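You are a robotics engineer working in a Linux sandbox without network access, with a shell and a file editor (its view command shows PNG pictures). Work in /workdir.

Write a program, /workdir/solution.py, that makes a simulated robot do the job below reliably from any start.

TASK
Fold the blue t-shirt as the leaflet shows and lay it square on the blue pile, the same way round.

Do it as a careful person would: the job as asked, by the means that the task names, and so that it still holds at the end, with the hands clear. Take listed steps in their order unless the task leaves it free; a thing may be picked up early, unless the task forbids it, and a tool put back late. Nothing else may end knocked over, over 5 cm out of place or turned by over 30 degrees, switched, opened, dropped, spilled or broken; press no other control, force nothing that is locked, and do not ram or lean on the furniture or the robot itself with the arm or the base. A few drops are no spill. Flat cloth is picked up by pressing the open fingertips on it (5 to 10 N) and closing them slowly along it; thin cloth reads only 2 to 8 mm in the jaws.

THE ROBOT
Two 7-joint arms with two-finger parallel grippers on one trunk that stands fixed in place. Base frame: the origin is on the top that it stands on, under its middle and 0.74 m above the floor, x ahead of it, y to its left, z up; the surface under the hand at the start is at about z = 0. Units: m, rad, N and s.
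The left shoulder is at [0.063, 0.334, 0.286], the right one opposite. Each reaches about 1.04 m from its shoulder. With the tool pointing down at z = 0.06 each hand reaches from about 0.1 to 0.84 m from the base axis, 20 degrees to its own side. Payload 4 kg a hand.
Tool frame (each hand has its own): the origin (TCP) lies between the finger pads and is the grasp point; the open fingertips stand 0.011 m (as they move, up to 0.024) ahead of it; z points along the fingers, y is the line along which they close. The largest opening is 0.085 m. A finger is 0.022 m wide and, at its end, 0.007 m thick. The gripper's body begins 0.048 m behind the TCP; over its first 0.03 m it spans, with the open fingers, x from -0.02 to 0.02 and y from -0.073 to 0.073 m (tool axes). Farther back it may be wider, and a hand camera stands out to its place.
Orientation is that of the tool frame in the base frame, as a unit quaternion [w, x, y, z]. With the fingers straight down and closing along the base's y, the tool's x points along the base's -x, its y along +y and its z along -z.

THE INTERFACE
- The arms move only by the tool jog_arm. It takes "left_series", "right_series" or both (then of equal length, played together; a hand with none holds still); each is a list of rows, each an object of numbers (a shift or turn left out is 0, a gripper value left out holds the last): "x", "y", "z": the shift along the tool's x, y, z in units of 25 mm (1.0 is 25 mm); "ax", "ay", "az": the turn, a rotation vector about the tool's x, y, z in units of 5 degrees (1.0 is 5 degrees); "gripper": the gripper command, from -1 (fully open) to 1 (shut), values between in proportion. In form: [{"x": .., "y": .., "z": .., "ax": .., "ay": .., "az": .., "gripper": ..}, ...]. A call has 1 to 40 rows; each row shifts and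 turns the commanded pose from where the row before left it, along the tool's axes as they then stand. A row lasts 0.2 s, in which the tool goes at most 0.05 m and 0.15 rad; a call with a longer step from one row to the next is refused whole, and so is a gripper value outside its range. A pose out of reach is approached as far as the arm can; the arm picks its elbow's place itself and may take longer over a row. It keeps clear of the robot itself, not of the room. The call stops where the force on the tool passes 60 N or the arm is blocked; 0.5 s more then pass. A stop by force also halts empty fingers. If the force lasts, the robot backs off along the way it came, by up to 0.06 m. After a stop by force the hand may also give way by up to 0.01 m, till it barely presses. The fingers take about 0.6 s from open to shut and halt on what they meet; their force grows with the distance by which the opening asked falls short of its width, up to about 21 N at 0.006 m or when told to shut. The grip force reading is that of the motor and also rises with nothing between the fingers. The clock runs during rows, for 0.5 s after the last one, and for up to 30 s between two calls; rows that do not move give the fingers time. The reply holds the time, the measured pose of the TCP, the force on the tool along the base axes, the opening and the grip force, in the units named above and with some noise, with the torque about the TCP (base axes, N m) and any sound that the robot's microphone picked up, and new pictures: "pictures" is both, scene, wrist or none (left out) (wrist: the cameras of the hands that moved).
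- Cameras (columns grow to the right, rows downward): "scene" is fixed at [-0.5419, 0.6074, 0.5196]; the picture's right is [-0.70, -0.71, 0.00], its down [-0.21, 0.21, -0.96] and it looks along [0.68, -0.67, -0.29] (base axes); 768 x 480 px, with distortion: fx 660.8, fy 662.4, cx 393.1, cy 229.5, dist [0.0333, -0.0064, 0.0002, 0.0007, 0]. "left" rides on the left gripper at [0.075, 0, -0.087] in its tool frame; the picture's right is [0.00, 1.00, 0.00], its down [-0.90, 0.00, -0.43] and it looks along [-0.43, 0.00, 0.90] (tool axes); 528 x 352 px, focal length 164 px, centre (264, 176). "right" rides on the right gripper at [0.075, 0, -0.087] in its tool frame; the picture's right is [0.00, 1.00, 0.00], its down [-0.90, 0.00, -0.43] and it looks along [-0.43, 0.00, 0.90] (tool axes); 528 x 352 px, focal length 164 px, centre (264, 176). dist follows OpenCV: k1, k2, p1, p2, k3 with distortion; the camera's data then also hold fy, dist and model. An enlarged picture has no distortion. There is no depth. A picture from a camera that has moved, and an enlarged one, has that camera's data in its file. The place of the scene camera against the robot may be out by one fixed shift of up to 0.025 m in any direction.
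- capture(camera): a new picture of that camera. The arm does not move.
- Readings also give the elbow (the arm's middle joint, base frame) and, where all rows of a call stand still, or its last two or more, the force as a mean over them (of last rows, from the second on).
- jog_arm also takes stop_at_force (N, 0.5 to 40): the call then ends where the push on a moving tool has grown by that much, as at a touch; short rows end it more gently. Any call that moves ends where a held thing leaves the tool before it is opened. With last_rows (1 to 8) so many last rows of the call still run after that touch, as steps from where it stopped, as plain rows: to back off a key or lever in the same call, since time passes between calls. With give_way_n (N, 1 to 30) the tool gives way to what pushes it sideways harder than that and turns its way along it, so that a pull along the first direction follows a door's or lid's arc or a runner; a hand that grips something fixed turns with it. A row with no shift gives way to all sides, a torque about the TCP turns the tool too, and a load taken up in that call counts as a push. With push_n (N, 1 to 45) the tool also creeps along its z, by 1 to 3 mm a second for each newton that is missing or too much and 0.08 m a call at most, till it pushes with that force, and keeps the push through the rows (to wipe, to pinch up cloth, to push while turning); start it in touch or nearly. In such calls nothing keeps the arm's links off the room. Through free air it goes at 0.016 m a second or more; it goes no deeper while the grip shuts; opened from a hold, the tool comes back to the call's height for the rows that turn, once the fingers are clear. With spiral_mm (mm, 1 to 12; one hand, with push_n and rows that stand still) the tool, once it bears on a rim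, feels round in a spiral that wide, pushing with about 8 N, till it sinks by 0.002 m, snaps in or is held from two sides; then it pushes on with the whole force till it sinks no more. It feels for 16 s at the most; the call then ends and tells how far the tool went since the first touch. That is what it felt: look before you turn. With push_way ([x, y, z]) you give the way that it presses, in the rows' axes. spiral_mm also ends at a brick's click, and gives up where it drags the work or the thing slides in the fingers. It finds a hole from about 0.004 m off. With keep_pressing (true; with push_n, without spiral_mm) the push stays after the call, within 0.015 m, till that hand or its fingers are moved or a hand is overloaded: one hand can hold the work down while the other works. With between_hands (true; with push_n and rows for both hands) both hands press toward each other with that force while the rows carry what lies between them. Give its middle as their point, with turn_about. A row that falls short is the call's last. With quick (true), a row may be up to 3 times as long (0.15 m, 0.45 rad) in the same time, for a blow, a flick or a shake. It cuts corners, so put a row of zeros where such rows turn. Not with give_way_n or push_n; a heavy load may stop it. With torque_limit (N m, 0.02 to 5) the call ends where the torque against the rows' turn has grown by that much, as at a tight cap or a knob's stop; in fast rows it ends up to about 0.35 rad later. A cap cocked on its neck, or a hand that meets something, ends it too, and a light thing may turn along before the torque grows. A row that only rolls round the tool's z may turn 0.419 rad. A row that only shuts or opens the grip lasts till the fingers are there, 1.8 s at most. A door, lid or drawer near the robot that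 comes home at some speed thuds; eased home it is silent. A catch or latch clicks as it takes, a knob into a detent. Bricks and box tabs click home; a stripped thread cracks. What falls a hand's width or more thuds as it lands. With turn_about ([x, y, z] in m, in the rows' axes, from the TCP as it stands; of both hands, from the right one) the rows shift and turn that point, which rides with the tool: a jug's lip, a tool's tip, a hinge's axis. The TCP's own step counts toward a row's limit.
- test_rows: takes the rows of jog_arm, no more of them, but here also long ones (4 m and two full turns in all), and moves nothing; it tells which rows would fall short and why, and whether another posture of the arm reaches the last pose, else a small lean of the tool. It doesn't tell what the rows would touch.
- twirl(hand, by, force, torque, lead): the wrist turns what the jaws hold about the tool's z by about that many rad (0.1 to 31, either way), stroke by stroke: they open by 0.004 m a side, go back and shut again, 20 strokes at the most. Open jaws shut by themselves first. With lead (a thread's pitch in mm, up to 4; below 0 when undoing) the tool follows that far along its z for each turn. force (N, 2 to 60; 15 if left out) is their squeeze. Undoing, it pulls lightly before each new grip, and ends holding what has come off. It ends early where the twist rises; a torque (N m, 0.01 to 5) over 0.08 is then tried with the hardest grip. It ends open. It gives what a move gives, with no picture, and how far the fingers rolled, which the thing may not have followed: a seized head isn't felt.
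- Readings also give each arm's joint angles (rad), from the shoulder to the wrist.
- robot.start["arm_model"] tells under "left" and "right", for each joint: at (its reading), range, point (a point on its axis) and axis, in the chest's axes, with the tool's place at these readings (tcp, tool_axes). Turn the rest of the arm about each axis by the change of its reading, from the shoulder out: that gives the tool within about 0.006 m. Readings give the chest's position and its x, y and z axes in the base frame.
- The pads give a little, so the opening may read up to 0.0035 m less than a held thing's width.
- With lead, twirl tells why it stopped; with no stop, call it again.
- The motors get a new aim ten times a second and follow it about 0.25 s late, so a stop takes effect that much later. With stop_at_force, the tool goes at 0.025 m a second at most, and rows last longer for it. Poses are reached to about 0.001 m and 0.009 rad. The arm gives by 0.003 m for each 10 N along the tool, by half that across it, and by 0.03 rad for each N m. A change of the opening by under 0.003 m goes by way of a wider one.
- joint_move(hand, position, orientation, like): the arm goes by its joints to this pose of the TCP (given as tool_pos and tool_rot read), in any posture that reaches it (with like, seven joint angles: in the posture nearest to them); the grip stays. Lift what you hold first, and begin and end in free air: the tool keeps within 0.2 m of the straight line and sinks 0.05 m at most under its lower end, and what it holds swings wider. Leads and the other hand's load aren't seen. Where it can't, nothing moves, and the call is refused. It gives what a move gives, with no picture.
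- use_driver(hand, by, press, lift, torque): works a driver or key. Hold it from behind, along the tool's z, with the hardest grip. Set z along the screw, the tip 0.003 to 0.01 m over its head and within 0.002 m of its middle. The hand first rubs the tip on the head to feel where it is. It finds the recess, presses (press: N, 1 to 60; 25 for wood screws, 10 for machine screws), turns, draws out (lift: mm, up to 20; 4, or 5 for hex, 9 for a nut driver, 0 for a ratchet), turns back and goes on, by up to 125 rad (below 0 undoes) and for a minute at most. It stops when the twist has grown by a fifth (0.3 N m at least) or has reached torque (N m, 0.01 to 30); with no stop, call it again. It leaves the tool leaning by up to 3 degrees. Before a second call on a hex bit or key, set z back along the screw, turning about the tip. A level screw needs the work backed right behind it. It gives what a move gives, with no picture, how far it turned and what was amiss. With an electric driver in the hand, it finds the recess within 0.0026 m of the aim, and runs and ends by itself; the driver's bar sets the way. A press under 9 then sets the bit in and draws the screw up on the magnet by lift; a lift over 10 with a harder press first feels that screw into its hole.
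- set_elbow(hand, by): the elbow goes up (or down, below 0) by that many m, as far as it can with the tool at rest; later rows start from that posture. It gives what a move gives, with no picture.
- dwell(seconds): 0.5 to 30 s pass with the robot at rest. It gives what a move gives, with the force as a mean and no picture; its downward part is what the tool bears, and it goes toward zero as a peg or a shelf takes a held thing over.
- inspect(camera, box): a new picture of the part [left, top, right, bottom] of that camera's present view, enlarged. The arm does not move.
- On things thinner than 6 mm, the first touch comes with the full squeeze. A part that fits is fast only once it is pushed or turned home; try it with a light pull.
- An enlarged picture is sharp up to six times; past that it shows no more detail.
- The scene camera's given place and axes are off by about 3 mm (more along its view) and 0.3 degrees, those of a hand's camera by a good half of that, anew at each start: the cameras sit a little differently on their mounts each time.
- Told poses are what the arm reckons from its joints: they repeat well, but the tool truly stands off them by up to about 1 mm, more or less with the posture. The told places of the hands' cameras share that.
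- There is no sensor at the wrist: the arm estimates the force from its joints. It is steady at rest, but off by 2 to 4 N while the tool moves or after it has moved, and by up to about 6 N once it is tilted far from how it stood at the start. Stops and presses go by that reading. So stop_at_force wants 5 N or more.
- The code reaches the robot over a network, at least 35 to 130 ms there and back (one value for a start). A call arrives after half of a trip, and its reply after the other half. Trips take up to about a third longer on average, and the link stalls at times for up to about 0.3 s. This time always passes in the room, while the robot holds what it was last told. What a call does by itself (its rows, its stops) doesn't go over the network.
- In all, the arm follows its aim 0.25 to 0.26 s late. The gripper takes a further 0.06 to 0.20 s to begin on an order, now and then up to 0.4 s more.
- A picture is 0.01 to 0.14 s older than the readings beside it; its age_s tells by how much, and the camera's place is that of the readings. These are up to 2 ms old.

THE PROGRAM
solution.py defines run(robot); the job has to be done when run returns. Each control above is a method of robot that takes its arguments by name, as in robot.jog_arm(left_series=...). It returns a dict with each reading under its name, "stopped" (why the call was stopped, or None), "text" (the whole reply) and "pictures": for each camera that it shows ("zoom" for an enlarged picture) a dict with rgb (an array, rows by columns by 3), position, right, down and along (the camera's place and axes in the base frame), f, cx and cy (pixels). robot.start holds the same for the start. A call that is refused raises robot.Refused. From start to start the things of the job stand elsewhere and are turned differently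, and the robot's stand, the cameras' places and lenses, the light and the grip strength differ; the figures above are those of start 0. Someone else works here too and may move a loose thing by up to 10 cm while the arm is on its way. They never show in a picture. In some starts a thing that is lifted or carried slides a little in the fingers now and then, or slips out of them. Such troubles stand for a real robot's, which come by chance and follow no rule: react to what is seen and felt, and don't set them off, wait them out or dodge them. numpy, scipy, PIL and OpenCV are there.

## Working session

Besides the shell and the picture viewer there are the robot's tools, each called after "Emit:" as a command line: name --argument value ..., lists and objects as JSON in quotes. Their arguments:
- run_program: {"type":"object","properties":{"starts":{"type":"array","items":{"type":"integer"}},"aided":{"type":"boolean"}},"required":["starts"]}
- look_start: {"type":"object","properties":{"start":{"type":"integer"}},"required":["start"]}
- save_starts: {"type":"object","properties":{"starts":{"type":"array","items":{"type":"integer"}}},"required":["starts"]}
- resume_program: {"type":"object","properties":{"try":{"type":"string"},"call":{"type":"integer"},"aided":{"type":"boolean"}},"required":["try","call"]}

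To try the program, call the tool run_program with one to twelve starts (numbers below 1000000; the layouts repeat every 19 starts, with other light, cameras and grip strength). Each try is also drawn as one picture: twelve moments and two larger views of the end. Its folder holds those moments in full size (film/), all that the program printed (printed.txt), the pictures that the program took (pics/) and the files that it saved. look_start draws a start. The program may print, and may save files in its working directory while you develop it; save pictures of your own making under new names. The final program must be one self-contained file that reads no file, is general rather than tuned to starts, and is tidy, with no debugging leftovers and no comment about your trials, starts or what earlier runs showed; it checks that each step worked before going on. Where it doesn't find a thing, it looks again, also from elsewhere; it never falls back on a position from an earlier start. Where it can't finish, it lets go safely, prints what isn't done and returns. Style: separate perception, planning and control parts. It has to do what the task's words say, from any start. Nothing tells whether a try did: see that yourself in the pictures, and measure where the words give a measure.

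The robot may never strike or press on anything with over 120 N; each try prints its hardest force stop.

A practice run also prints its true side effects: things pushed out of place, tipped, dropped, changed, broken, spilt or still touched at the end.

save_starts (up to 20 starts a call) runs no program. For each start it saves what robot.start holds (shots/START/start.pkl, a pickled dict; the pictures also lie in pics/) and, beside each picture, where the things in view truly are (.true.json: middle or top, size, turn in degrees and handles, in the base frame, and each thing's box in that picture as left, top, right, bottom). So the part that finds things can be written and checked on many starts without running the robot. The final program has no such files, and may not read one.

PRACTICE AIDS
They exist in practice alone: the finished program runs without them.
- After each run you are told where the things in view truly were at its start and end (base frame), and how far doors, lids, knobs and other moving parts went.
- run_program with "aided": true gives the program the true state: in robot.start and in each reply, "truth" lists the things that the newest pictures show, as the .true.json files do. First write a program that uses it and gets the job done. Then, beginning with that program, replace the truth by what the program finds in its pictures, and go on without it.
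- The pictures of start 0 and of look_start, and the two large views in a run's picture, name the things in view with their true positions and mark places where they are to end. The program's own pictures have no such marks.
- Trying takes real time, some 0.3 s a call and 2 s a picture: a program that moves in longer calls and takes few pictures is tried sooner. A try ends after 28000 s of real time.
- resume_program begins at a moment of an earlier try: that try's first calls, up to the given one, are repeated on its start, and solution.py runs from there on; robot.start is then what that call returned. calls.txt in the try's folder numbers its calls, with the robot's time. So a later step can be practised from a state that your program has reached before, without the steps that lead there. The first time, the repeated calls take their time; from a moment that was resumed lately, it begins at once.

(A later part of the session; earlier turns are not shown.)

```bash
cd /workdir && cat src/b1_room.py src/b2_shirt.py
```

```text
# ======================================================================================================================
# Perception: pictures and the room
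# ======================================================================================================================

# The blue figures on the leaflet's card: from where to where up the card, and from where to where to its left.
LEAFLET_FIGURES = ((.146, .231, .12, .176), (.2, .226, .106, .192), (.146, .231, .03, .067), (.189, .231, -.07, -.034),
                   (.172, .231, -.17, -.134))
SUN_RADIUS = .022


def project(picture, points):
    offset = np.asarray(points, float) - picture['position']
    depth = np.maximum(offset @ picture['along'], 1e-4)
    return np.stack([picture['cx'] + picture['f'] * (offset @ picture['right']) / depth,
                     picture['cy'] + picture['f'] * (offset @ picture['down']) / depth], -1)


def sample(picture, layer, points):
    """A layer of a picture, read at a 2-D array of points of the room; zero outside the picture."""
    pixels = np.clip(project(picture, points) - .5, -9, 9999).astype(np.float32)
    return cv2.remap(layer, pixels[..., 0], pixels[..., 1], cv2.INTER_LINEAR)


def colour_layers(picture):
    """How blue and how bright each pixel is against the table's white, and a layer of ones."""
    rgb = cv2.GaussianBlur(picture['rgb'].astype(np.float32), (0, 0), .6)
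    palest = rgb.min(-1)
    white = np.median(rgb[palest >= np.percentile(palest, 85)], axis=0)
    rgb *= np.clip(white.mean() / white, .85, 1.18)
    red, blue = rgb[..., 0], rgb[..., 2]
    return np.dstack([(blue - red) / (blue + red + 12), rgb.mean(-1) / white.mean(), np.ones_like(red)])


class TopView:
    """A picture laid flat on a level plane, as a square of half width `reach` round `centre`."""

    def __init__(self, picture, centre, reach, height=.004, step=.0015):
        self.picture, self.height, self.step = picture, height, step
        self.corner = np.asarray(centre, float) - reach
        count = int(2 * reach / step) + 1
        self.points = self.corner + step * np.stack(np.indices((count, count)), -1)
        self.blue, self.light, seen = cv2.split(sample(picture, colour_layers(picture), raised(self.points, height)))
        self.yellow = self.blue < -.33
        self.cloth = (self.blue > .17) & (self.light > .06)
        self.seen = seen > .999
        self.known = self.seen & ~ndimage.binary_dilation(~self.cloth & (self.light < .36), iterations=2)

    def read(self, layer, points):
        cells = np.moveaxis((np.asarray(points)[..., :2] - self.corner) / self.step, -1, 0)
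        return ndimage.map_coordinates(layer.astype(np.float32), cells, order=1)

    def rings(self, mask, least_area):
        """The counter-clockwise outlines of a mask's patches."""
        found = cv2.findContours(mask.astype(np.uint8), cv2.RETR_EXTERNAL, cv2.CHAIN_APPROX_NONE)[0]
        rings = [self.corner + self.step * ring[:, 0, ::-1] for ring in found]
        return [ring if area(ring) > 0 else ring[::-1] for ring in rings if abs(area(ring)) > least_area]

    def inside(self, ring):
        cells = np.round((ring - self.corner) / self.step).astype(np.int32)[:, ::-1]
        return cv2.fillPoly(np.zeros(self.cloth.shape, np.uint8), [cells], 1) > 0

    def garments(self):
        return self.rings(ndimage.binary_closing(self.cloth | self.yellow, iterations=2), .008)

    def find_print(self, region):
        """The share of the printed sun that shows in a region, and the frame at the sun that points to the collar."""
        labels, count = ndimage.label(ndimage.binary_opening(self.yellow & region, iterations=2))
        if not count:
            return 0., None
        yellow = self.points[labels == 1 + np.argmax(np.bincount(labels.ravel())[1:])]
        sun, showing = yellow.mean(0), len(yellow) * self.step ** 2 / (math.pi * SUN_RADIUS ** 2)
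        letters = self.points[ndimage.binary_erosion(region, iterations=3) & (self.blue < .25)]
        letters = letters[np.abs(length(letters - sun) - .062) < .023]
        if len(letters) * self.step ** 2 < 1e-4:
            return showing, None
        frame = Frame(sun, bearing(sun - letters.mean(0)))
        row = frame.local(letters)
        row = row[np.abs(row[:, 0] - np.median(row[:, 0])) < .018]
        if np.ptp(row[:, 1]) > .07:
            frame.angle -= np.polyfit(row[:, 1], row[:, 0], 1)[0]
        return showing, frame


@dataclass
class Pile:
    """Folded shirts: the frame's first axis points to the collar, and the size is along its axes."""
    frame: Frame
    size: np.ndarray
    top: float
    sun: np.ndarray = None

    def distance(self, points):
        sides = np.abs(self.frame.local(points)) - self.size / 2 - .005
        return outside(sides[..., 0], sides[..., 1], points[..., 2] - self.top)


def box_round(ring, angle):
    """The frame and size of the smallest rectangle round an outline, with its first axis nearest to `angle`."""
    turned = cv2.minAreaRect(ring.astype(np.float32))[2] * DEG
    frame = Frame(np.zeros(2), angle + wrap(turned - angle, math.pi / 2))
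    local = frame.local(ring)
    return Frame(frame.world((local.max(0) + local.min(0)) / 2), frame.angle), np.ptp(local, axis=0)


def find_pile(picture, top=.06):
    """The most rectangular blue patch with a whole sun on it, taken to lie at the height `top`."""
    view = TopView(picture, picture['position'][:2], .6, top)
    piles = []
    for ring in view.garments():
        showing, printed = view.find_print(view.inside(ring))
        if not printed or not .5 < showing < 1.6:
            continue
        frame, size = box_round(ring, printed.angle)
        if size.min() > .15 and size.max() < .32 and area(ring) > .8 * size.prod():
            piles.append((area(ring) / size.prod(), Pile(frame, size, top, printed.origin)))
    return max(piles, key=lambda pile: pile[0])[1] if piles else None


def pile_height(sightings):
    """The height at which the rays to the pile's sun meet, from pairs of a picture and the pile found in it."""
    eyes = np.array([picture['position'] for picture, _ in sightings])
    rays = unit(np.array([raised(pile.sun, pile.top) for _, pile in sightings]) - eyes)
    across = np.eye(3) - rays[:, :, None] * rays[:, None]
    return np.linalg.solve(across.sum(0), (across @ eyes[..., None]).sum(0))[2, 0]


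def find_leaflet(pictures):
    """The frame at the middle of the leaflet's front edge, facing its back, that best explains the blue figures."""
    up, side = (grid.ravel() for grid in np.meshgrid(np.arange(.13, .255, .0125), np.arange(-.195, .21, .0125)))
    figure = np.any([(up > a) & (up < b) & (side > c) & (side < d) for a, b, c, d in LEAFLET_FIGURES], axis=0)
    card = np.stack([up * math.sin(LEAFLET_LEAN), side], -1)
    layers = []
    for picture in pictures:
        blue, light, _ = cv2.split(colour_layers(picture))
        layers.append(np.dstack([blue > .17, (np.abs(blue) < .17) & (light > .45)]).astype(np.float32))

    def scores(poses, every):
        frames = Frame(poses[:, None, :2], poses[:, 2:])
        points, inked = raised(frames.world(card[::every]), up[::every] * math.cos(LEAFLET_LEAN)), figure[::every]
        total = 0
        for picture, layer in zip(pictures, layers):
            blue, white = np.moveaxis(sample(picture, layer, points), -1, 0)
            total += (blue - white)[:, inked].mean(1) - 2 * blue[:, ~inked].mean(1)
        return total

    poses = np.array(list(itertools.product(np.arange(.15, .85, .02), np.arange(-.8, .6, .02), np.arange(-80, 81, 8) * DEG)))
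    poses = poses[np.argsort(np.concatenate([scores(part, 5) for part in np.array_split(poses, 20)]))[-40:]]
    random = np.random.default_rng(0)
    for spread in (.012, .008, .005, .003, .002):
        poses = np.vstack([poses, poses.repeat(12, 0) + random.normal(0, spread, (12 * len(poses), 3)) * (1, 1, 5)])
        found = scores(poses, 1)
        poses = poses[np.argsort(found)[-30:]]
    log('leaflet', poses[-1], found.max())  #D
    return Frame(poses[-1, :2], poses[-1, 2]) if found.max() > .8 else None


def find_walls(pictures, leaflet):
    """The lines at which the table gives way to shade behind the leaflet and past its far end: outward normals and offsets."""
    points, slopes = [], []
    for picture in pictures:
        view = TopView(picture, (.3, -.2), .9, 0., .004)
        shade = np.log(ndimage.gaussian_filter(view.light, .8) + .02)
        slope = np.stack(np.gradient(shade), -1)
        plain = ndimage.binary_erosion(view.known & ~view.cloth, iterations=3) & (length(slope) > .008)
        eye, cells = leaflet.local(picture['position']), leaflet.local(view.points)
        share = cells[..., 0] / (cells[..., 0] - eye[0] + picture['position'][2] * math.tan(LEAFLET_LEAN))
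        on_card = np.abs(cells[..., 1] + share * (eye[1] - cells[..., 1])) < LEAFLET_SIZE[1] / 2 + .015
        plain &= ~(on_card & (np.abs(share * picture['position'][2] / LEAFLET_SIZE[2] - .5) < .58))
        points.append(view.points[plain])
        slopes.append(slope[plain] / np.maximum(length(slope[plain]), .05)[:, None])
    points, slopes = np.vstack(points), np.vstack(slopes)
    feet = leaflet.world([(back, side * LEAFLET_SIZE[1] / 2) for back in (0, LEAFLET_SIZE[0]) for side in (-1, 1)])

    def strongest_edge(angles):
        edges = []
        for normal in heading(angles):
            weights = np.maximum(-slopes @ normal - 2 * np.abs(slopes @ left_of(normal)), 0)
            nearest = (feet @ normal).max() - .03
            votes, marks = np.histogram(points @ normal, np.arange(nearest, nearest + .3, .004), weights=weights)
            votes = ndimage.gaussian_filter1d(votes, 1.5)
            edges.append((votes.max(), normal, marks[votes.argmax()]))
        log('wall', *max(edges, key=lambda edge: edge[0]))  #D
        return max(edges, key=lambda edge: edge[0])[1:]

    back = strongest_edge(leaflet.angle + np.arange(-30, 30, .5) * DEG)
    far_end = np.sign(leaflet.origin @ left_of(back[0])) * math.pi / 2
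    return [back, strongest_edge(bearing(back[0]) + far_end + np.zeros(1))]


# ======================================================================================================================
# Perception: the shirt
# ======================================================================================================================

OUTLINE_STEP = .003
# How much shorter the folded shirt is for having been pinched at its crease.
CREASE_TUCK = .012


class Cloth:
    """The shirt's outline in a top view."""

    def __init__(self, view, ring):
        self.view = view
        self.outline = resampled(ndimage.gaussian_filter1d(ring, 1.5, axis=0, mode='wrap'), OUTLINE_STEP)
        self.inward = left_of(unit(np.roll(self.outline, -3, 0) - np.roll(self.outline, 3, 0)))
        self.mask = view.inside(ring)
        self.middle = view.points[self.mask].mean(0)
        self.area = area(self.outline)
        self.sun_showing, self.print = view.find_print(self.mask)
        self.tree = cKDTree(self.outline)

    def neck(self):
        """The frame at the neckline, pointing out of it, if that shows as a round bay between two sloping shoulders."""
        ways, bays = np.unwrap(bearing(np.tile(-self.inward, (2, 1)))), []
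        for half in (.045, .051, .057, .063):
            run = np.arange(-half - .06, half + .061, OUTLINE_STEP)
            slopes = np.sign(run) * np.interp(np.abs(run) - half, (-half, -.009, .009, .06), (0, -570 * half, 32, 18)) * DEG
            misfits = np.lib.stride_tricks.sliding_window_view(ways, len(run)) - slopes
            best = misfits.std(1).argmin()
            bays.append((misfits[best].std(), Frame(self.outline[(best + len(run) // 2) % len(self.outline)], misfits[best].mean())))
        misfit, frame = min(bays, key=lambda bay: bay[0])
        return frame if misfit < 10.5 * DEG else None

    def edge(self, point, outward, width=.022, reach=.08):
        """The point of the line through `point` at which a finger coming in against `outward` first meets the cloth."""
        ahead, side = Frame(point, bearing(outward)).local(self.outline).T
        ahead = ahead[(np.abs(side) < width / 2) & (np.abs(ahead) < reach) & (self.inward @ outward < .3)]
        return point + outward * (ahead.max() if len(ahead) else 0.)

    def outermost(self, angle):
        return self.outline[np.argmax(self.outline @ heading(angle))]

    def wrinkles(self, frame):
        """The share of the cloth along a frame's middle line that ridges and their shadows take up."""
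        shade = np.log(self.view.light + .02)
        ridges = np.abs(ndimage.gaussian_filter(shade, 2) - ndimage.gaussian_filter(shade, 6)) > .05
        inner = ndimage.binary_erosion(self.mask, iterations=14) & (np.abs(frame.local(self.view.points)[..., 1]) < .11)
        return ridges[inner].sum() / max(inner.sum(), 1)

    def way_in(self, point):
        return unit(self.view.points[self.mask & (length(self.view.points - point) < .035)].mean(0) - point)

    def tips(self):
        """The outline's outermost points, each with the way from it into the cloth."""
        tips = []
        for tip in map(self.outermost, np.arange(0, 360, 10) * DEG):
            if all(length(tip - other) > .02 for other, _ in tips):
                inward, around = self.way_in(tip), self.outline[length(self.outline - tip) < .02]
                tips.append((around[np.argmin(around @ inward)], inward))
        return tips

    def hold_near(self, point, inward):
        """The point of the outline next to `point`, and a way from it into the cloth that leans toward `inward`."""
        nearest = self.outline[self.tree.query(point)[1]]
        inward = unit(self.way_in(nearest) + .7 * inward)
        return self.edge(nearest, -inward, reach=.02), inward


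def shadow_of(view, corners):
    """The cells of a top view that a convex body with these corners hides."""
    eye = view.picture['position']
    flat = eye[:2] + (corners[:, :2] - eye[:2]) * ((eye[2] - view.height) / np.maximum(eye[2] - corners[:, 2], .02))[:, None]
    return view.inside(cv2.convexHull(flat.astype(np.float32))[:, 0])


def find_cloth(picture, room):
    """The largest blue patch on the table that is neither the pile nor the leaflet."""
    view = TopView(picture, picture['position'][:2] - (.145, 0), .5)
    square = np.array(list(itertools.product((-.5, .5), repeat=2)))
    pile = room.pile.frame.world(square * (room.pile.size + .02))
    view.cloth &= ~shadow_of(view, np.vstack([raised(pile, 0.), raised(pile, room.pile.top)]))
    up, side = (square * (.14, LEAFLET_SIZE[1]) + (.19, 0)).T
    figures = raised(room.leaflet.world(np.stack([up * math.sin(LEAFLET_LEAN), side], -1)), up * math.cos(LEAFLET_LEAN))
    view.cloth &= ~shadow_of(view, figures)
    rings = view.garments()
    return Cloth(view, max(rings, key=area)) if rings else None


def shirt_outline(folded):
    """Points and inward normals of the shirt's outline without the sleeves, with the sides `folded` folded in."""
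    s, w = resampled(SHIRT, .002).T
    for side in folded:
        w = side * np.minimum(side * w, half_width(s))
    ring = resampled(np.stack([s, w], -1), .01)
    inward = left_of(unit(np.roll(ring, -1, 0) - np.roll(ring, 1, 0)))
    body = (np.abs(ring[:, 1]) < .115) | (ring[:, 0] < .21)
    return ring[body], inward[body]


def fit_shirt(cloth, model, guesses, favoured):
    """The frame that lays a model outline on the cloth's outline, and how far each of its points stays off.

    If the first guess is `favoured`, another has to fit clearly better to be taken.
    """
    points, normals = model
    tree = cKDTree(np.hstack([cloth.outline, .02 * cloth.inward]))
    fits = []
    for frame in guesses:
        for tolerance in np.geomspace(.04, .008, 14):
            placed, facing = frame.world(points), frame.world(normals) - frame.origin
            misses, nearest = tree.query(np.hstack([placed, .02 * facing]))
            weights = 1 / (1 + (misses / tolerance) ** 2)
            slopes = np.column_stack([facing, (left_of(placed - frame.origin) * facing).sum(1)]) * weights[:, None]
            change = np.linalg.lstsq(slopes, ((cloth.outline[nearest] - placed) * facing).sum(1) * weights, rcond=None)[0]
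            frame = Frame(frame.origin + change[:2], frame.angle + change[2])
        misfit = np.minimum(misses, .025).mean() - .004 * (favoured and not fits)
        fits.append((misfit, frame, cloth.tree.query(frame.world(points))[0]))
    return min(fits, key=lambda fit: fit[0])[1:]


@dataclass
class Shirt:
    """A shirt that lies more or less open. Its frame is at the middle of the hem and points to the middle of the collar."""
    cloth: Cloth
    frame: Frame
    length: float
    collar_width: float
    misses: np.ndarray

    @property
    def face_up(self):
        return self.cloth.sun_showing > .1

    @property
    def hem_corners(self):
        return [self.cloth.outermost(self.frame.angle + math.pi - side * 38 * DEG) for side in (-1, 1)]

    @property
    def shoulders(self):
        neck = Frame(self.frame.world((self.length - .015, 0)), self.frame.angle) if self.hem_shows else self.cloth.neck
        return [self.cloth.hold_near(neck.world((-.025, w)), -neck.along) for w in (-.13, .13)]

    @property
    def shoulders_show(self):
        """Whether the neckline can be told, and the shoulders beside it lie open."""
        return bool(self.cloth.neck and length(self.shoulders[0][0] - self.shoulders[1][0]) > .225)

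    @property
    def hem_shows(self):
        """Whether the shirt is open enough to tell its hem."""
        s, w = self.frame.local(self.hem_corners).T
        return (self.cloth.area > .085 and np.median(self.misses) < (.025 if self.cloth.print or self.cloth.neck else .012)
                and w[1] - w[0] > .16 and s.max() < .1)

    def edge(self, s, w, outward):
        return self.frame.local(self.cloth.edge(self.frame.world((s, w)), outward, .006, .1))

    def width(self, s, half=HEM_WIDTH / 2):
        return self.edge(s, half, self.frame.across)[1] - self.edge(s, -half, -self.frame.across)[1]

    def unevenness(self):
        """How far the spread shirt's body and its top are from flat, each scaled so that a flat one stays under 1."""
        hem = max(abs(self.edge(0, w, -self.frame.along)[0]) for w in (-.12, 0, .12))
        shoulder = min(self.edge(.4, w, self.frame.along)[0] for w in (-.085, .085))
        sleeve = min(side * self.edge(self.length - .055, side * .17, side * self.frame.across)[1] for side in (-1, 1))
        body = ((SHIRT_LENGTH - self.length) / .012, (HEM_WIDTH - min(map(self.width, (.03, .11, .19)))) / .025, hem / .014,
                self.cloth.wrinkles(self.frame) / .026)
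        top = abs(self.collar_width - COLLAR_WIDTH) / .022, (self.length - shoulder - .02) / .014, (.175 - sleeve) / .031
        self.faults = np.array([body[0], top[0], body[1], body[2], top[1], body[3]])  #D
        return max(body), max(top)


def find_shirt(cloth, folded=(), expected=None):
    """Fits the shirt's shape to the cloth, with the sides `folded` folded in and the collar likely at the angle `expected`."""
    angles = [] if expected is None else [expected]
    angles += [] if folded else list(np.arange(0, 360, 20) * DEG)
    guesses = [Frame(cloth.middle - SHIRT_LENGTH / 2 * heading(angle), angle) for angle in angles]
    if cloth.print:
        guesses = [Frame(cloth.print.world((NECK_TO_SUN - SHIRT_LENGTH, 0)), cloth.print.angle)]
    if cloth.neck and not folded:
        up = unit(cloth.neck.along + unit(cloth.neck.origin - cloth.middle))
        guesses = [Frame(cloth.neck.origin - NECK_TO_HEM * up, bearing(up))]
    frame, misses = fit_shirt(cloth, shirt_outline(folded), guesses, expected is not None)
    peaks = np.array([cloth.outermost(frame.angle + side * 19 * DEG) for side in (1, -1)])
    neck = peaks.mean(0) - frame.origin
    if abs(neck @ frame.across) < .03:
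        frame.angle = bearing(neck)
    hem = np.mean([cloth.edge(frame.world((0, w)), -frame.along, .006, .03) for w in (-.07, .07)], 0)
    frame.origin = hem
    return Shirt(cloth, frame, frame.local(peaks.mean(0))[0], length(peaks[0] - peaks[1]), misses)


def find_on_pile(picture, pile, packet):
    """The frame of the folded shirt on the pile, and how far it juts out past the pile. None if its print does not show."""
    view = TopView(picture, pile.frame.origin, .25, pile.top + .015)
    ring = max(view.garments(), key=area, default=None)
    showing, printed = (0., None) if ring is None else view.find_print(view.inside(ring))
    if not printed or showing < .75:
        return None
    local = pile.frame.local(ring)
    beyond = np.array([local.max(0), -local.min(0)]) - pile.size / 2
    ahead = pile.frame.local(printed.origin)[0] + NECK_TO_SUN - (packet.size[0] - CREASE_TUCK) / 2
    aside = np.maximum(beyond[:, 1] - (packet.size[1] - pile.size[1]) / 2, 0) @ (1, -1)
    log('ONPILE', np.array([ahead, aside]), round(wrap(printed.angle - pile.frame.angle) / DEG), 'beyond', beyond, 'sun', showing)  #D
    return Frame(pile.frame.world((ahead, aside)), printed.angle), beyond.max()


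def edge_shift(picture, cloth, edge, inward):
    """How far further in the cloth's edge lies, seen from close by; None if the cloth no longer lies as it did."""
    view = TopView(picture, edge, .06, step=.001)
    was, now = cloth.view.read(cloth.mask, view.points)[view.known] > .5, (view.cloth | view.yellow)[view.known]
    depth, side = np.moveaxis(Frame(edge, bearing(inward)).local(view.points), -1, 0)
    met = depth[ndimage.binary_opening(view.cloth, iterations=2) & (np.abs(side) < .011) & (np.abs(depth) < .03)]
    log('hover agree', (was & now).sum() / (1 + was.sum()), (~was & ~now).sum() / (1 + (~was).sum()), met.min() if len(met) else None)  #D
    if (was & now).sum() < .45 * was.sum() or (~was & ~now).sum() < .35 * (~was).sum():
        return None
    return float(np.clip(met.min(), -.012, .012)) if len(met) else 0.
```

```bash
cd /workdir && python dev/sum.py 040_start275 040_start283 040_start284 040_start267 040_start276; grep -n "PILE" runs/040_*/log.txt | cut -c1-170; sed -n 120,160p runs/040_start275/calls.txt | cut -c1-150; cat dev/pic.py
```

```text
275: GUESS58 #2 a034 Sh(20,.04) g33 #6 hR5.8 He(27,.21) g22 #10 hC0.2 F(0,.06) g24 #14 SI[111,83] F(1,.02) g22 #18 SI[150,-89] ST435[2,-1,-6,-9,-9] F(46,.32) g33 #22 <TROU@135 the pile is nowhere to be seen> #23 a037 Sh(23,.05) g33 #27 a045 Sh(32,.06) g44 #31 a072 Sh(80,.28) g25 #35 hC4.0 Sh(77,.13) g32 #39 hC15.6 He(43,.29) g23 #43 hR1.4 So(15,.08) g23 #47 hC0.5 He(20,.16) g23 #51 hC2.1 He(27,.07) g33 <@329 row 13: joint 1 at its end (1 is at the shoulder); short by > REP #55 hC2.4 So(16,.03) g22 #59 hS1.8 He(31,.45) g23 #63 hC2.4 <TROU@392 the shirt will not lie flat> #64 hC2.4 He(20,.07) g23 #68 hC7.5 So(18,.03) g22 #72 hC0.6 He(35,.40) g23 #76 hC1.7 So(17,.03) g22 #80 hC0.6 He(20,.18) g33 #84 hC1.9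 He(19,.08) g33 #88 hC2.3 So(17,.03) g22 REP REP REFIT920 #92 hC0.4 He(45,.30) g33 #96 hC2.4 He(20,.08) g33 #100 hC2.4 <TROU@622 the shirt will not lie flat> <FAIL@622 FAILED the shirt will not lie flat> END r5710
283: GUESS62 #2 a034 Sh(23,.04) g14 <MISS@32 a pinch has not caught the cloth> #5 Sh(22,.06) g33 #9 hC2.5 He(14,.13) g23 #13 hR1.6 So(7,.14) g34 #17 a129 So(4,.04) g22 #21 hS2.1 He(41,.17) g23 #25 a093 Sh(25,.09) g22 #29 hH2.4 He(54,.49) g22 #33 a108 Sh(34,.14) g53 #37 hC4.9 He(40,.26) g20 <MISS@259 a pinch has not caught the cloth> #40 He(34,.09) g32 #44 hC7.2 So(11,.12) g32 #48 hC9.9 <TROU@319 the shirt will not lie flat> #49 hC9.9 He(14,.28) g22 #53 hC0.6 F(22,.18) g24 #57 SI[111,83] F(9,.11) g33 #61 SI[199,-86] ST435[-8,-11,-13,-20,-18] F(39,.31) g02 <MISS@406 a pinch has not caught the cloth> #64 ST423[-14,-11,-13,-19,-17] F(27,.11) g24 #68 PA[220,178]u76 Tu(5,.02) g68 #72 ON[7,13]2b[[5,13],[4,0]] Dr(15,.07) g6 #75 ON[-5,0]1b[[-4,11],[15,10]] DONE END r3719
284: GUESS58 #2 a034 Sh(16,.20) g34 #6 hR4.0 He(16,.13) g22 #10 hR2.3 So(25,.33) g34 #14 hC6.5 He(10,.19) g22 #18 hR0.8 He(7,.03) g22 #22 hC0.5 F(11,.15) g33 #26 SI[145,81] F(19,.19) g22 #30 SI[94,-84] ST427[-18,-20,-27,-32,-33] F(12,.07) g33 #34 PA[216,163]u47 <TROU@212 the folded shirt is not square> #35 #36 a034 Sh(8,.02) g28 #40 a038 Sh(10,.07) g20 <MISS@255 a pinch has not caught the cloth> #43 Sh(23,.20) g32 REP #47 a077 Sh(18,.12) g32 #51 huC8.9 Sh(63,.55) g33 #55 hC15.0 He(6,.03) g22 #59 hC0.6 He(19,.14) g22 #63 hC0.7 F(5,.08) g34 #67 SI[193,91] F(21,.15) g22 #71 SI[167,-90] ST438[-3,0,0,-9,-6] F(7,.03) g23 #75 PA[222,193]u88 Tu(14,.07) g77 #79 ON[2,5]2b[[3,13],[13,8]] DONE END r3890
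267: GUESS58 #2 a034 Sh(21,.04) g23 #6 hR7.0 He(38,.32) g22 #10 hH3.2 So(10,.04) g33 #14 hC0.4 He(43,.16) g32 #18 hC3.9 So(11,.06) g32 #22 hC0.6 He(43,.07) g22 #26 hC0.5 F(21,.39) g22 #30 SI[73,86] F(8,.05) g33 #34 SI[181,-84] ST437[-5,-9,-10,-15,-15] F(22,.12) g33 #38 PA[221,193]u100 Tu(4,.02) g76 #42 ON[-14,9]0b[[3,16],[7,7]] DONE END r2206
276: GUESS58 #2 a034 Sh(11,.06) g33 #6 a106 So(50,.09) g22 <@64 row 4: the arm would meet the other arm; short by 0.017 m an> #10 hR1.3 He(55,.07) g22 #14 hR1.6 So(24,.15) g33 #18 hL0.5 He(28,.05) g22 #22 hC0.7 F(0,.01) g24 #26 SI[153,92] F(0,.00) g22 #30 SI[83,-88] ST430[0,1,-6,-9,-5] F(35,.26) g34 #34 PA[218,190]u80 Tu(65,.27) g86 #38 ON[1,13]4b[[10,19],[21,-1]] Dr(15,.07) g5 #41 ON[-4,12]3b[[7,19],[24,-1]] DONE END r2357
runs/040_start267/log.txt:413:[244 t582 r2032] PILE [-0.004, -0.001] 3.132 [0.218, 0.179]
runs/040_start267/log.txt:443:[265 t631 r2203] ONPILE [-0.014, 0.009] 0 beyond [[0.003, 0.016], [0.007, 0.007]] sun 1.185
runs/040_start269/log.txt:268:[141 t350 r1263] PILE [-0.001, -0.0] -0.0 [0.215, 0.178]
runs/040_start269/log.txt:302:[164 t411 r1641] ONPILE [0.051, 0.0] -1 beyond [[0.037, 0.01], [-0.003, 0.008]] sun 1.202
runs/040_start269/log.txt:322:[177 t435 r1791] ONPILE [-0.003, -0.004] -2 beyond [[0.014, 0.009], [0.006, 0.015]] sun 1.151
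runs/040_start271/log.txt:345:[190 t453 r1618] PILE [-0.0, 0.0] -0.044 [0.218, 0.18]
runs/040_start271/log.txt:375:[211 t503 r1903] ONPILE [0.004, 0.004] 2 beyond [[0.013, 0.009], [0.007, 0.005]] sun 1.247
runs/040_start273/log.txt:262:[137 t326 r1179] PILE [-0.0, 0.0] -0.128 [0.216, 0.178]
runs/040_start273/log.txt:293:[159 t378 r1527] ONPILE [0.004, -0.003] -2 beyond [[0.007, 0.012], [0.004, 0.016]] sun 1.16
runs/040_start276/log.txt:400:[230 t584 r1974] PILE [-0.001, -0.0] -0.053 [0.216, 0.178]
runs/040_start276/log.txt:435:[254 t642 r2203] ONPILE [0.001, 0.013] 4 beyond [[0.01, 0.019], [0.021, -0.001]] sun 1.16
runs/040_start276/log.txt:455:[267 t666 r2354] ONPILE [-0.004, 0.012] 3 beyond [[0.007, 0.019], [0.024, -0.001]] sun 1.191
runs/040_start277/log.txt:263:[139 t355 r1352] PILE [-0.001, 0.0] 0.0 [0.215, 0.177]
runs/040_start277/log.txt:296:[161 t406 r1624] ONPILE [0.046, 0.012] 5 beyond [[0.038, 0.017], [-0.002, 0.001]] sun 1.221
runs/040_start277/log.txt:316:[174 t430 r1780] ONPILE [0.005, -0.019] -3 beyond [[0.009, 0.002], [0.008, 0.024]] sun 1.206
runs/040_start277/log.txt:336:[187 t453 r1939] ONPILE [-0.002, -0.006] -5 beyond [[0.008, 0.016], [0.016, 0.022]] sun 1.212
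runs/040_start281/log.txt:338:[191 t452 r1773] PILE [-0.0, 0.0] -0.0 [0.217, 0.178]
runs/040_start281/log.txt:368:[212 t507 r2044] ONPILE [0.005, 0.006] 0 beyond [[0.014, 0.008], [0.006, 0.002]] sun 1.246
runs/040_start283/log.txt:688:[440 t989 r3411] PILE [-0.0, 0.001] -0.528 [0.216, 0.179]
runs/040_start283/log.txt:718:[461 t1041 r3624] ONPILE [0.007, 0.013] 2 beyond [[0.005, 0.013], [0.004, 0.0]] sun 1.222
runs/040_start283/log.txt:738:[474 t1060 r3715] ONPILE [-0.005, 0.0] 1 beyond [[-0.004, 0.011], [0.015, 0.01]] sun 1.243
runs/040_start284/log.txt:368:[212 t511 r1872] PILE [0.0, -0.001] 0.0 [0.215, 0.178]
runs/040_start284/log.txt:738:[461 t1050 r3709] PILE [0.0, -0.0] 0.0 [0.215, 0.177]
runs/040_start284/log.txt:769:[483 t1100 r3888] ONPILE [0.002, 0.005] 2 beyond [[0.003, 0.013], [0.013, 0.008]] sun 1.172
runs/040_start295/log.txt:345:[196 t475 r1667] PILE [-0.001, -0.0] -0.142 [0.217, 0.179]
runs/040_start295/log.txt:379:[219 t535 r1970] ONPILE [0.039, -0.01] -4 beyond [[0.027, 0.011], [-0.002, 0.02]] sun 1.165
runs/040_start295/log.txt:399:[232 t553 r2055] ONPILE [-0.0, 0.017] 4 beyond [[0.01, 0.026], [0.013, 0.005]] sun 1.136
runs/040_start296/log.txt:270:[143 t351 r1311] PILE [0.0, 0.001] -0.33 [0.216, 0.178]
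runs/040_start296/log.txt:305:[167 t410 r1715] ONPILE [0.048, -0.007] -2 beyond [[0.037, 0.006], [-0.0, 0.014]] sun 1.221
runs/040_start296/log.txt:325:[180 t434 r1874] ONPILE [-0.002, 0.008] 3 beyond [[0.007, 0.012], [0.013, 0.004]] sun 1.027
120 267.8 s capture
121 267.9 s capture
122 269.0 s jog_arm
123 270.6 s jog_arm
124 273.1 s joint_move
125 279.5 s joint_move
126 280.7 s jog_arm
127 280.7 s capture
128 280.9 s inspect
129 283.7 s joint_move
130 283.7 s inspect
131 284.0 s capture
132 284.2 s inspect
133 284.4 s capture
134 284.6 s inspect
135 284.7 s capture
136 286.3 s jog_arm
137 289.1 s joint_move
138 290.3 s jog_arm
139 290.4 s capture
140 290.5 s inspect
141 297.5 s joint_move
142 301.0 s joint_move
143 301.9 s jog_arm
144 302.0 s capture
145 302.1 s capture
146 302.1 s capture
147 302.2 s capture
148 303.6 s jog_arm
149 305.6 s jog_arm
150 312.4 s jog_arm
151 318.1 s jog_arm
152 320.5 s jog_arm
153 321.3 s jog_arm
154 322.0 s jog_arm
155 327.5 s jog_arm
156 327.5 s capture
157 327.6 s capture
158 328.8 s jog_arm
159 330.3 s jog_arm
160 334.7 s joint_move
import json,os
def pic(f):
    j=json.load(open(f[:-4]+'.json')); j=j.get('camera',j) if isinstance(j.get('camera'),dict) else j
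    p={k:(np.array(v) if isinstance(v,list) else v) for k,v in j.items()}; p['rgb']=np.ascontiguousarray(cv2.imread(f)[...,::-1]); return p
PILES={0:(.135,-.567,-64),1:(.406,-.399,-58),2:(.424,-.446,-66),3:(.061,-.564,-99),4:(.432,-.504,-54),5:(.399,-.437,-44),6:(.418,-.469,-18),7:(.132,-.539,-75),8:(.511,-.522,-33),9:(.455,-.523,-60),10:(.079,-.586,-108),11:(.086,-.551,-109),12:(.43,-.547,-48),13:(.452,-.47,-33),14:(.439,-.519,-30),15:(.391,-.494,-28),16:(.336,-.474,-39),17:(.363,-.46,-54),18:(.464,-.579,-46)}
ENDS={240:(.432,-.551,-50),241:(.456,-.472,-36)}
def true_pile(n):
    x,y,a=ENDS.get(n,PILES[n%19]); return Frame(np.array([x,y]),(a+90)*DEG)
def zooms(r,on_pile):
    return [f for f in sorted(glob.glob(r+'/pics/*zoom.png')) if (json.load(open(f[:-4]+'.json'))['position'][1]<-.25)==on_pile]
def grid(ims,n):
    while len(ims)%n: ims.append(ims[0]*0)
    cv2.imwrite('/workdir/pics/m.png',np.vstack([np.hstack(ims[i:i+n]) for i in range(0,len(ims),n)])[...,::-1])
def from_final(d):
    r='/workdir/runs/'+d; s=int(d.split('start')[-1])%19; st=pickle.load(open(f'/workdir/shots/{s}/start.pkl','rb'))
    arms={h:Arm(st['arm_model'][h],st['chest position'],st['chest axes']) for h in HANDS}
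    if not glob.glob(r+'/*room.pkl'):
        ps=[pic(r+'/pics/'+n+'.png') for n in('000_left','000_right')]+[pic(sorted(glob.glob(r+'/pics/*_%s.png'%h))[1]) for h in HANDS]
        room=Room(); room.leaflet=find_leaflet(ps) or setup(s)[2].leaflet; sg=[(p,q) for p in ps if (q:=find_pile(p))]; room.walls=find_walls(ps,room.leaflet)
        z=pic(zooms(r,True)[0]); room.pile=find_pile(z,pile_height(sg+[(z,find_pile(z))])+.003)
        pl=choose_place(Planner(arms,room))
        pickle.dump(dict(state=(room.walls,*[(f.origin,f.angle) for f in(room.leaflet,room.pile.frame,pl)],room.pile.size,room.pile.top)),open(r+'/0_room.pkl','wb'))
    return from_run(d)
```

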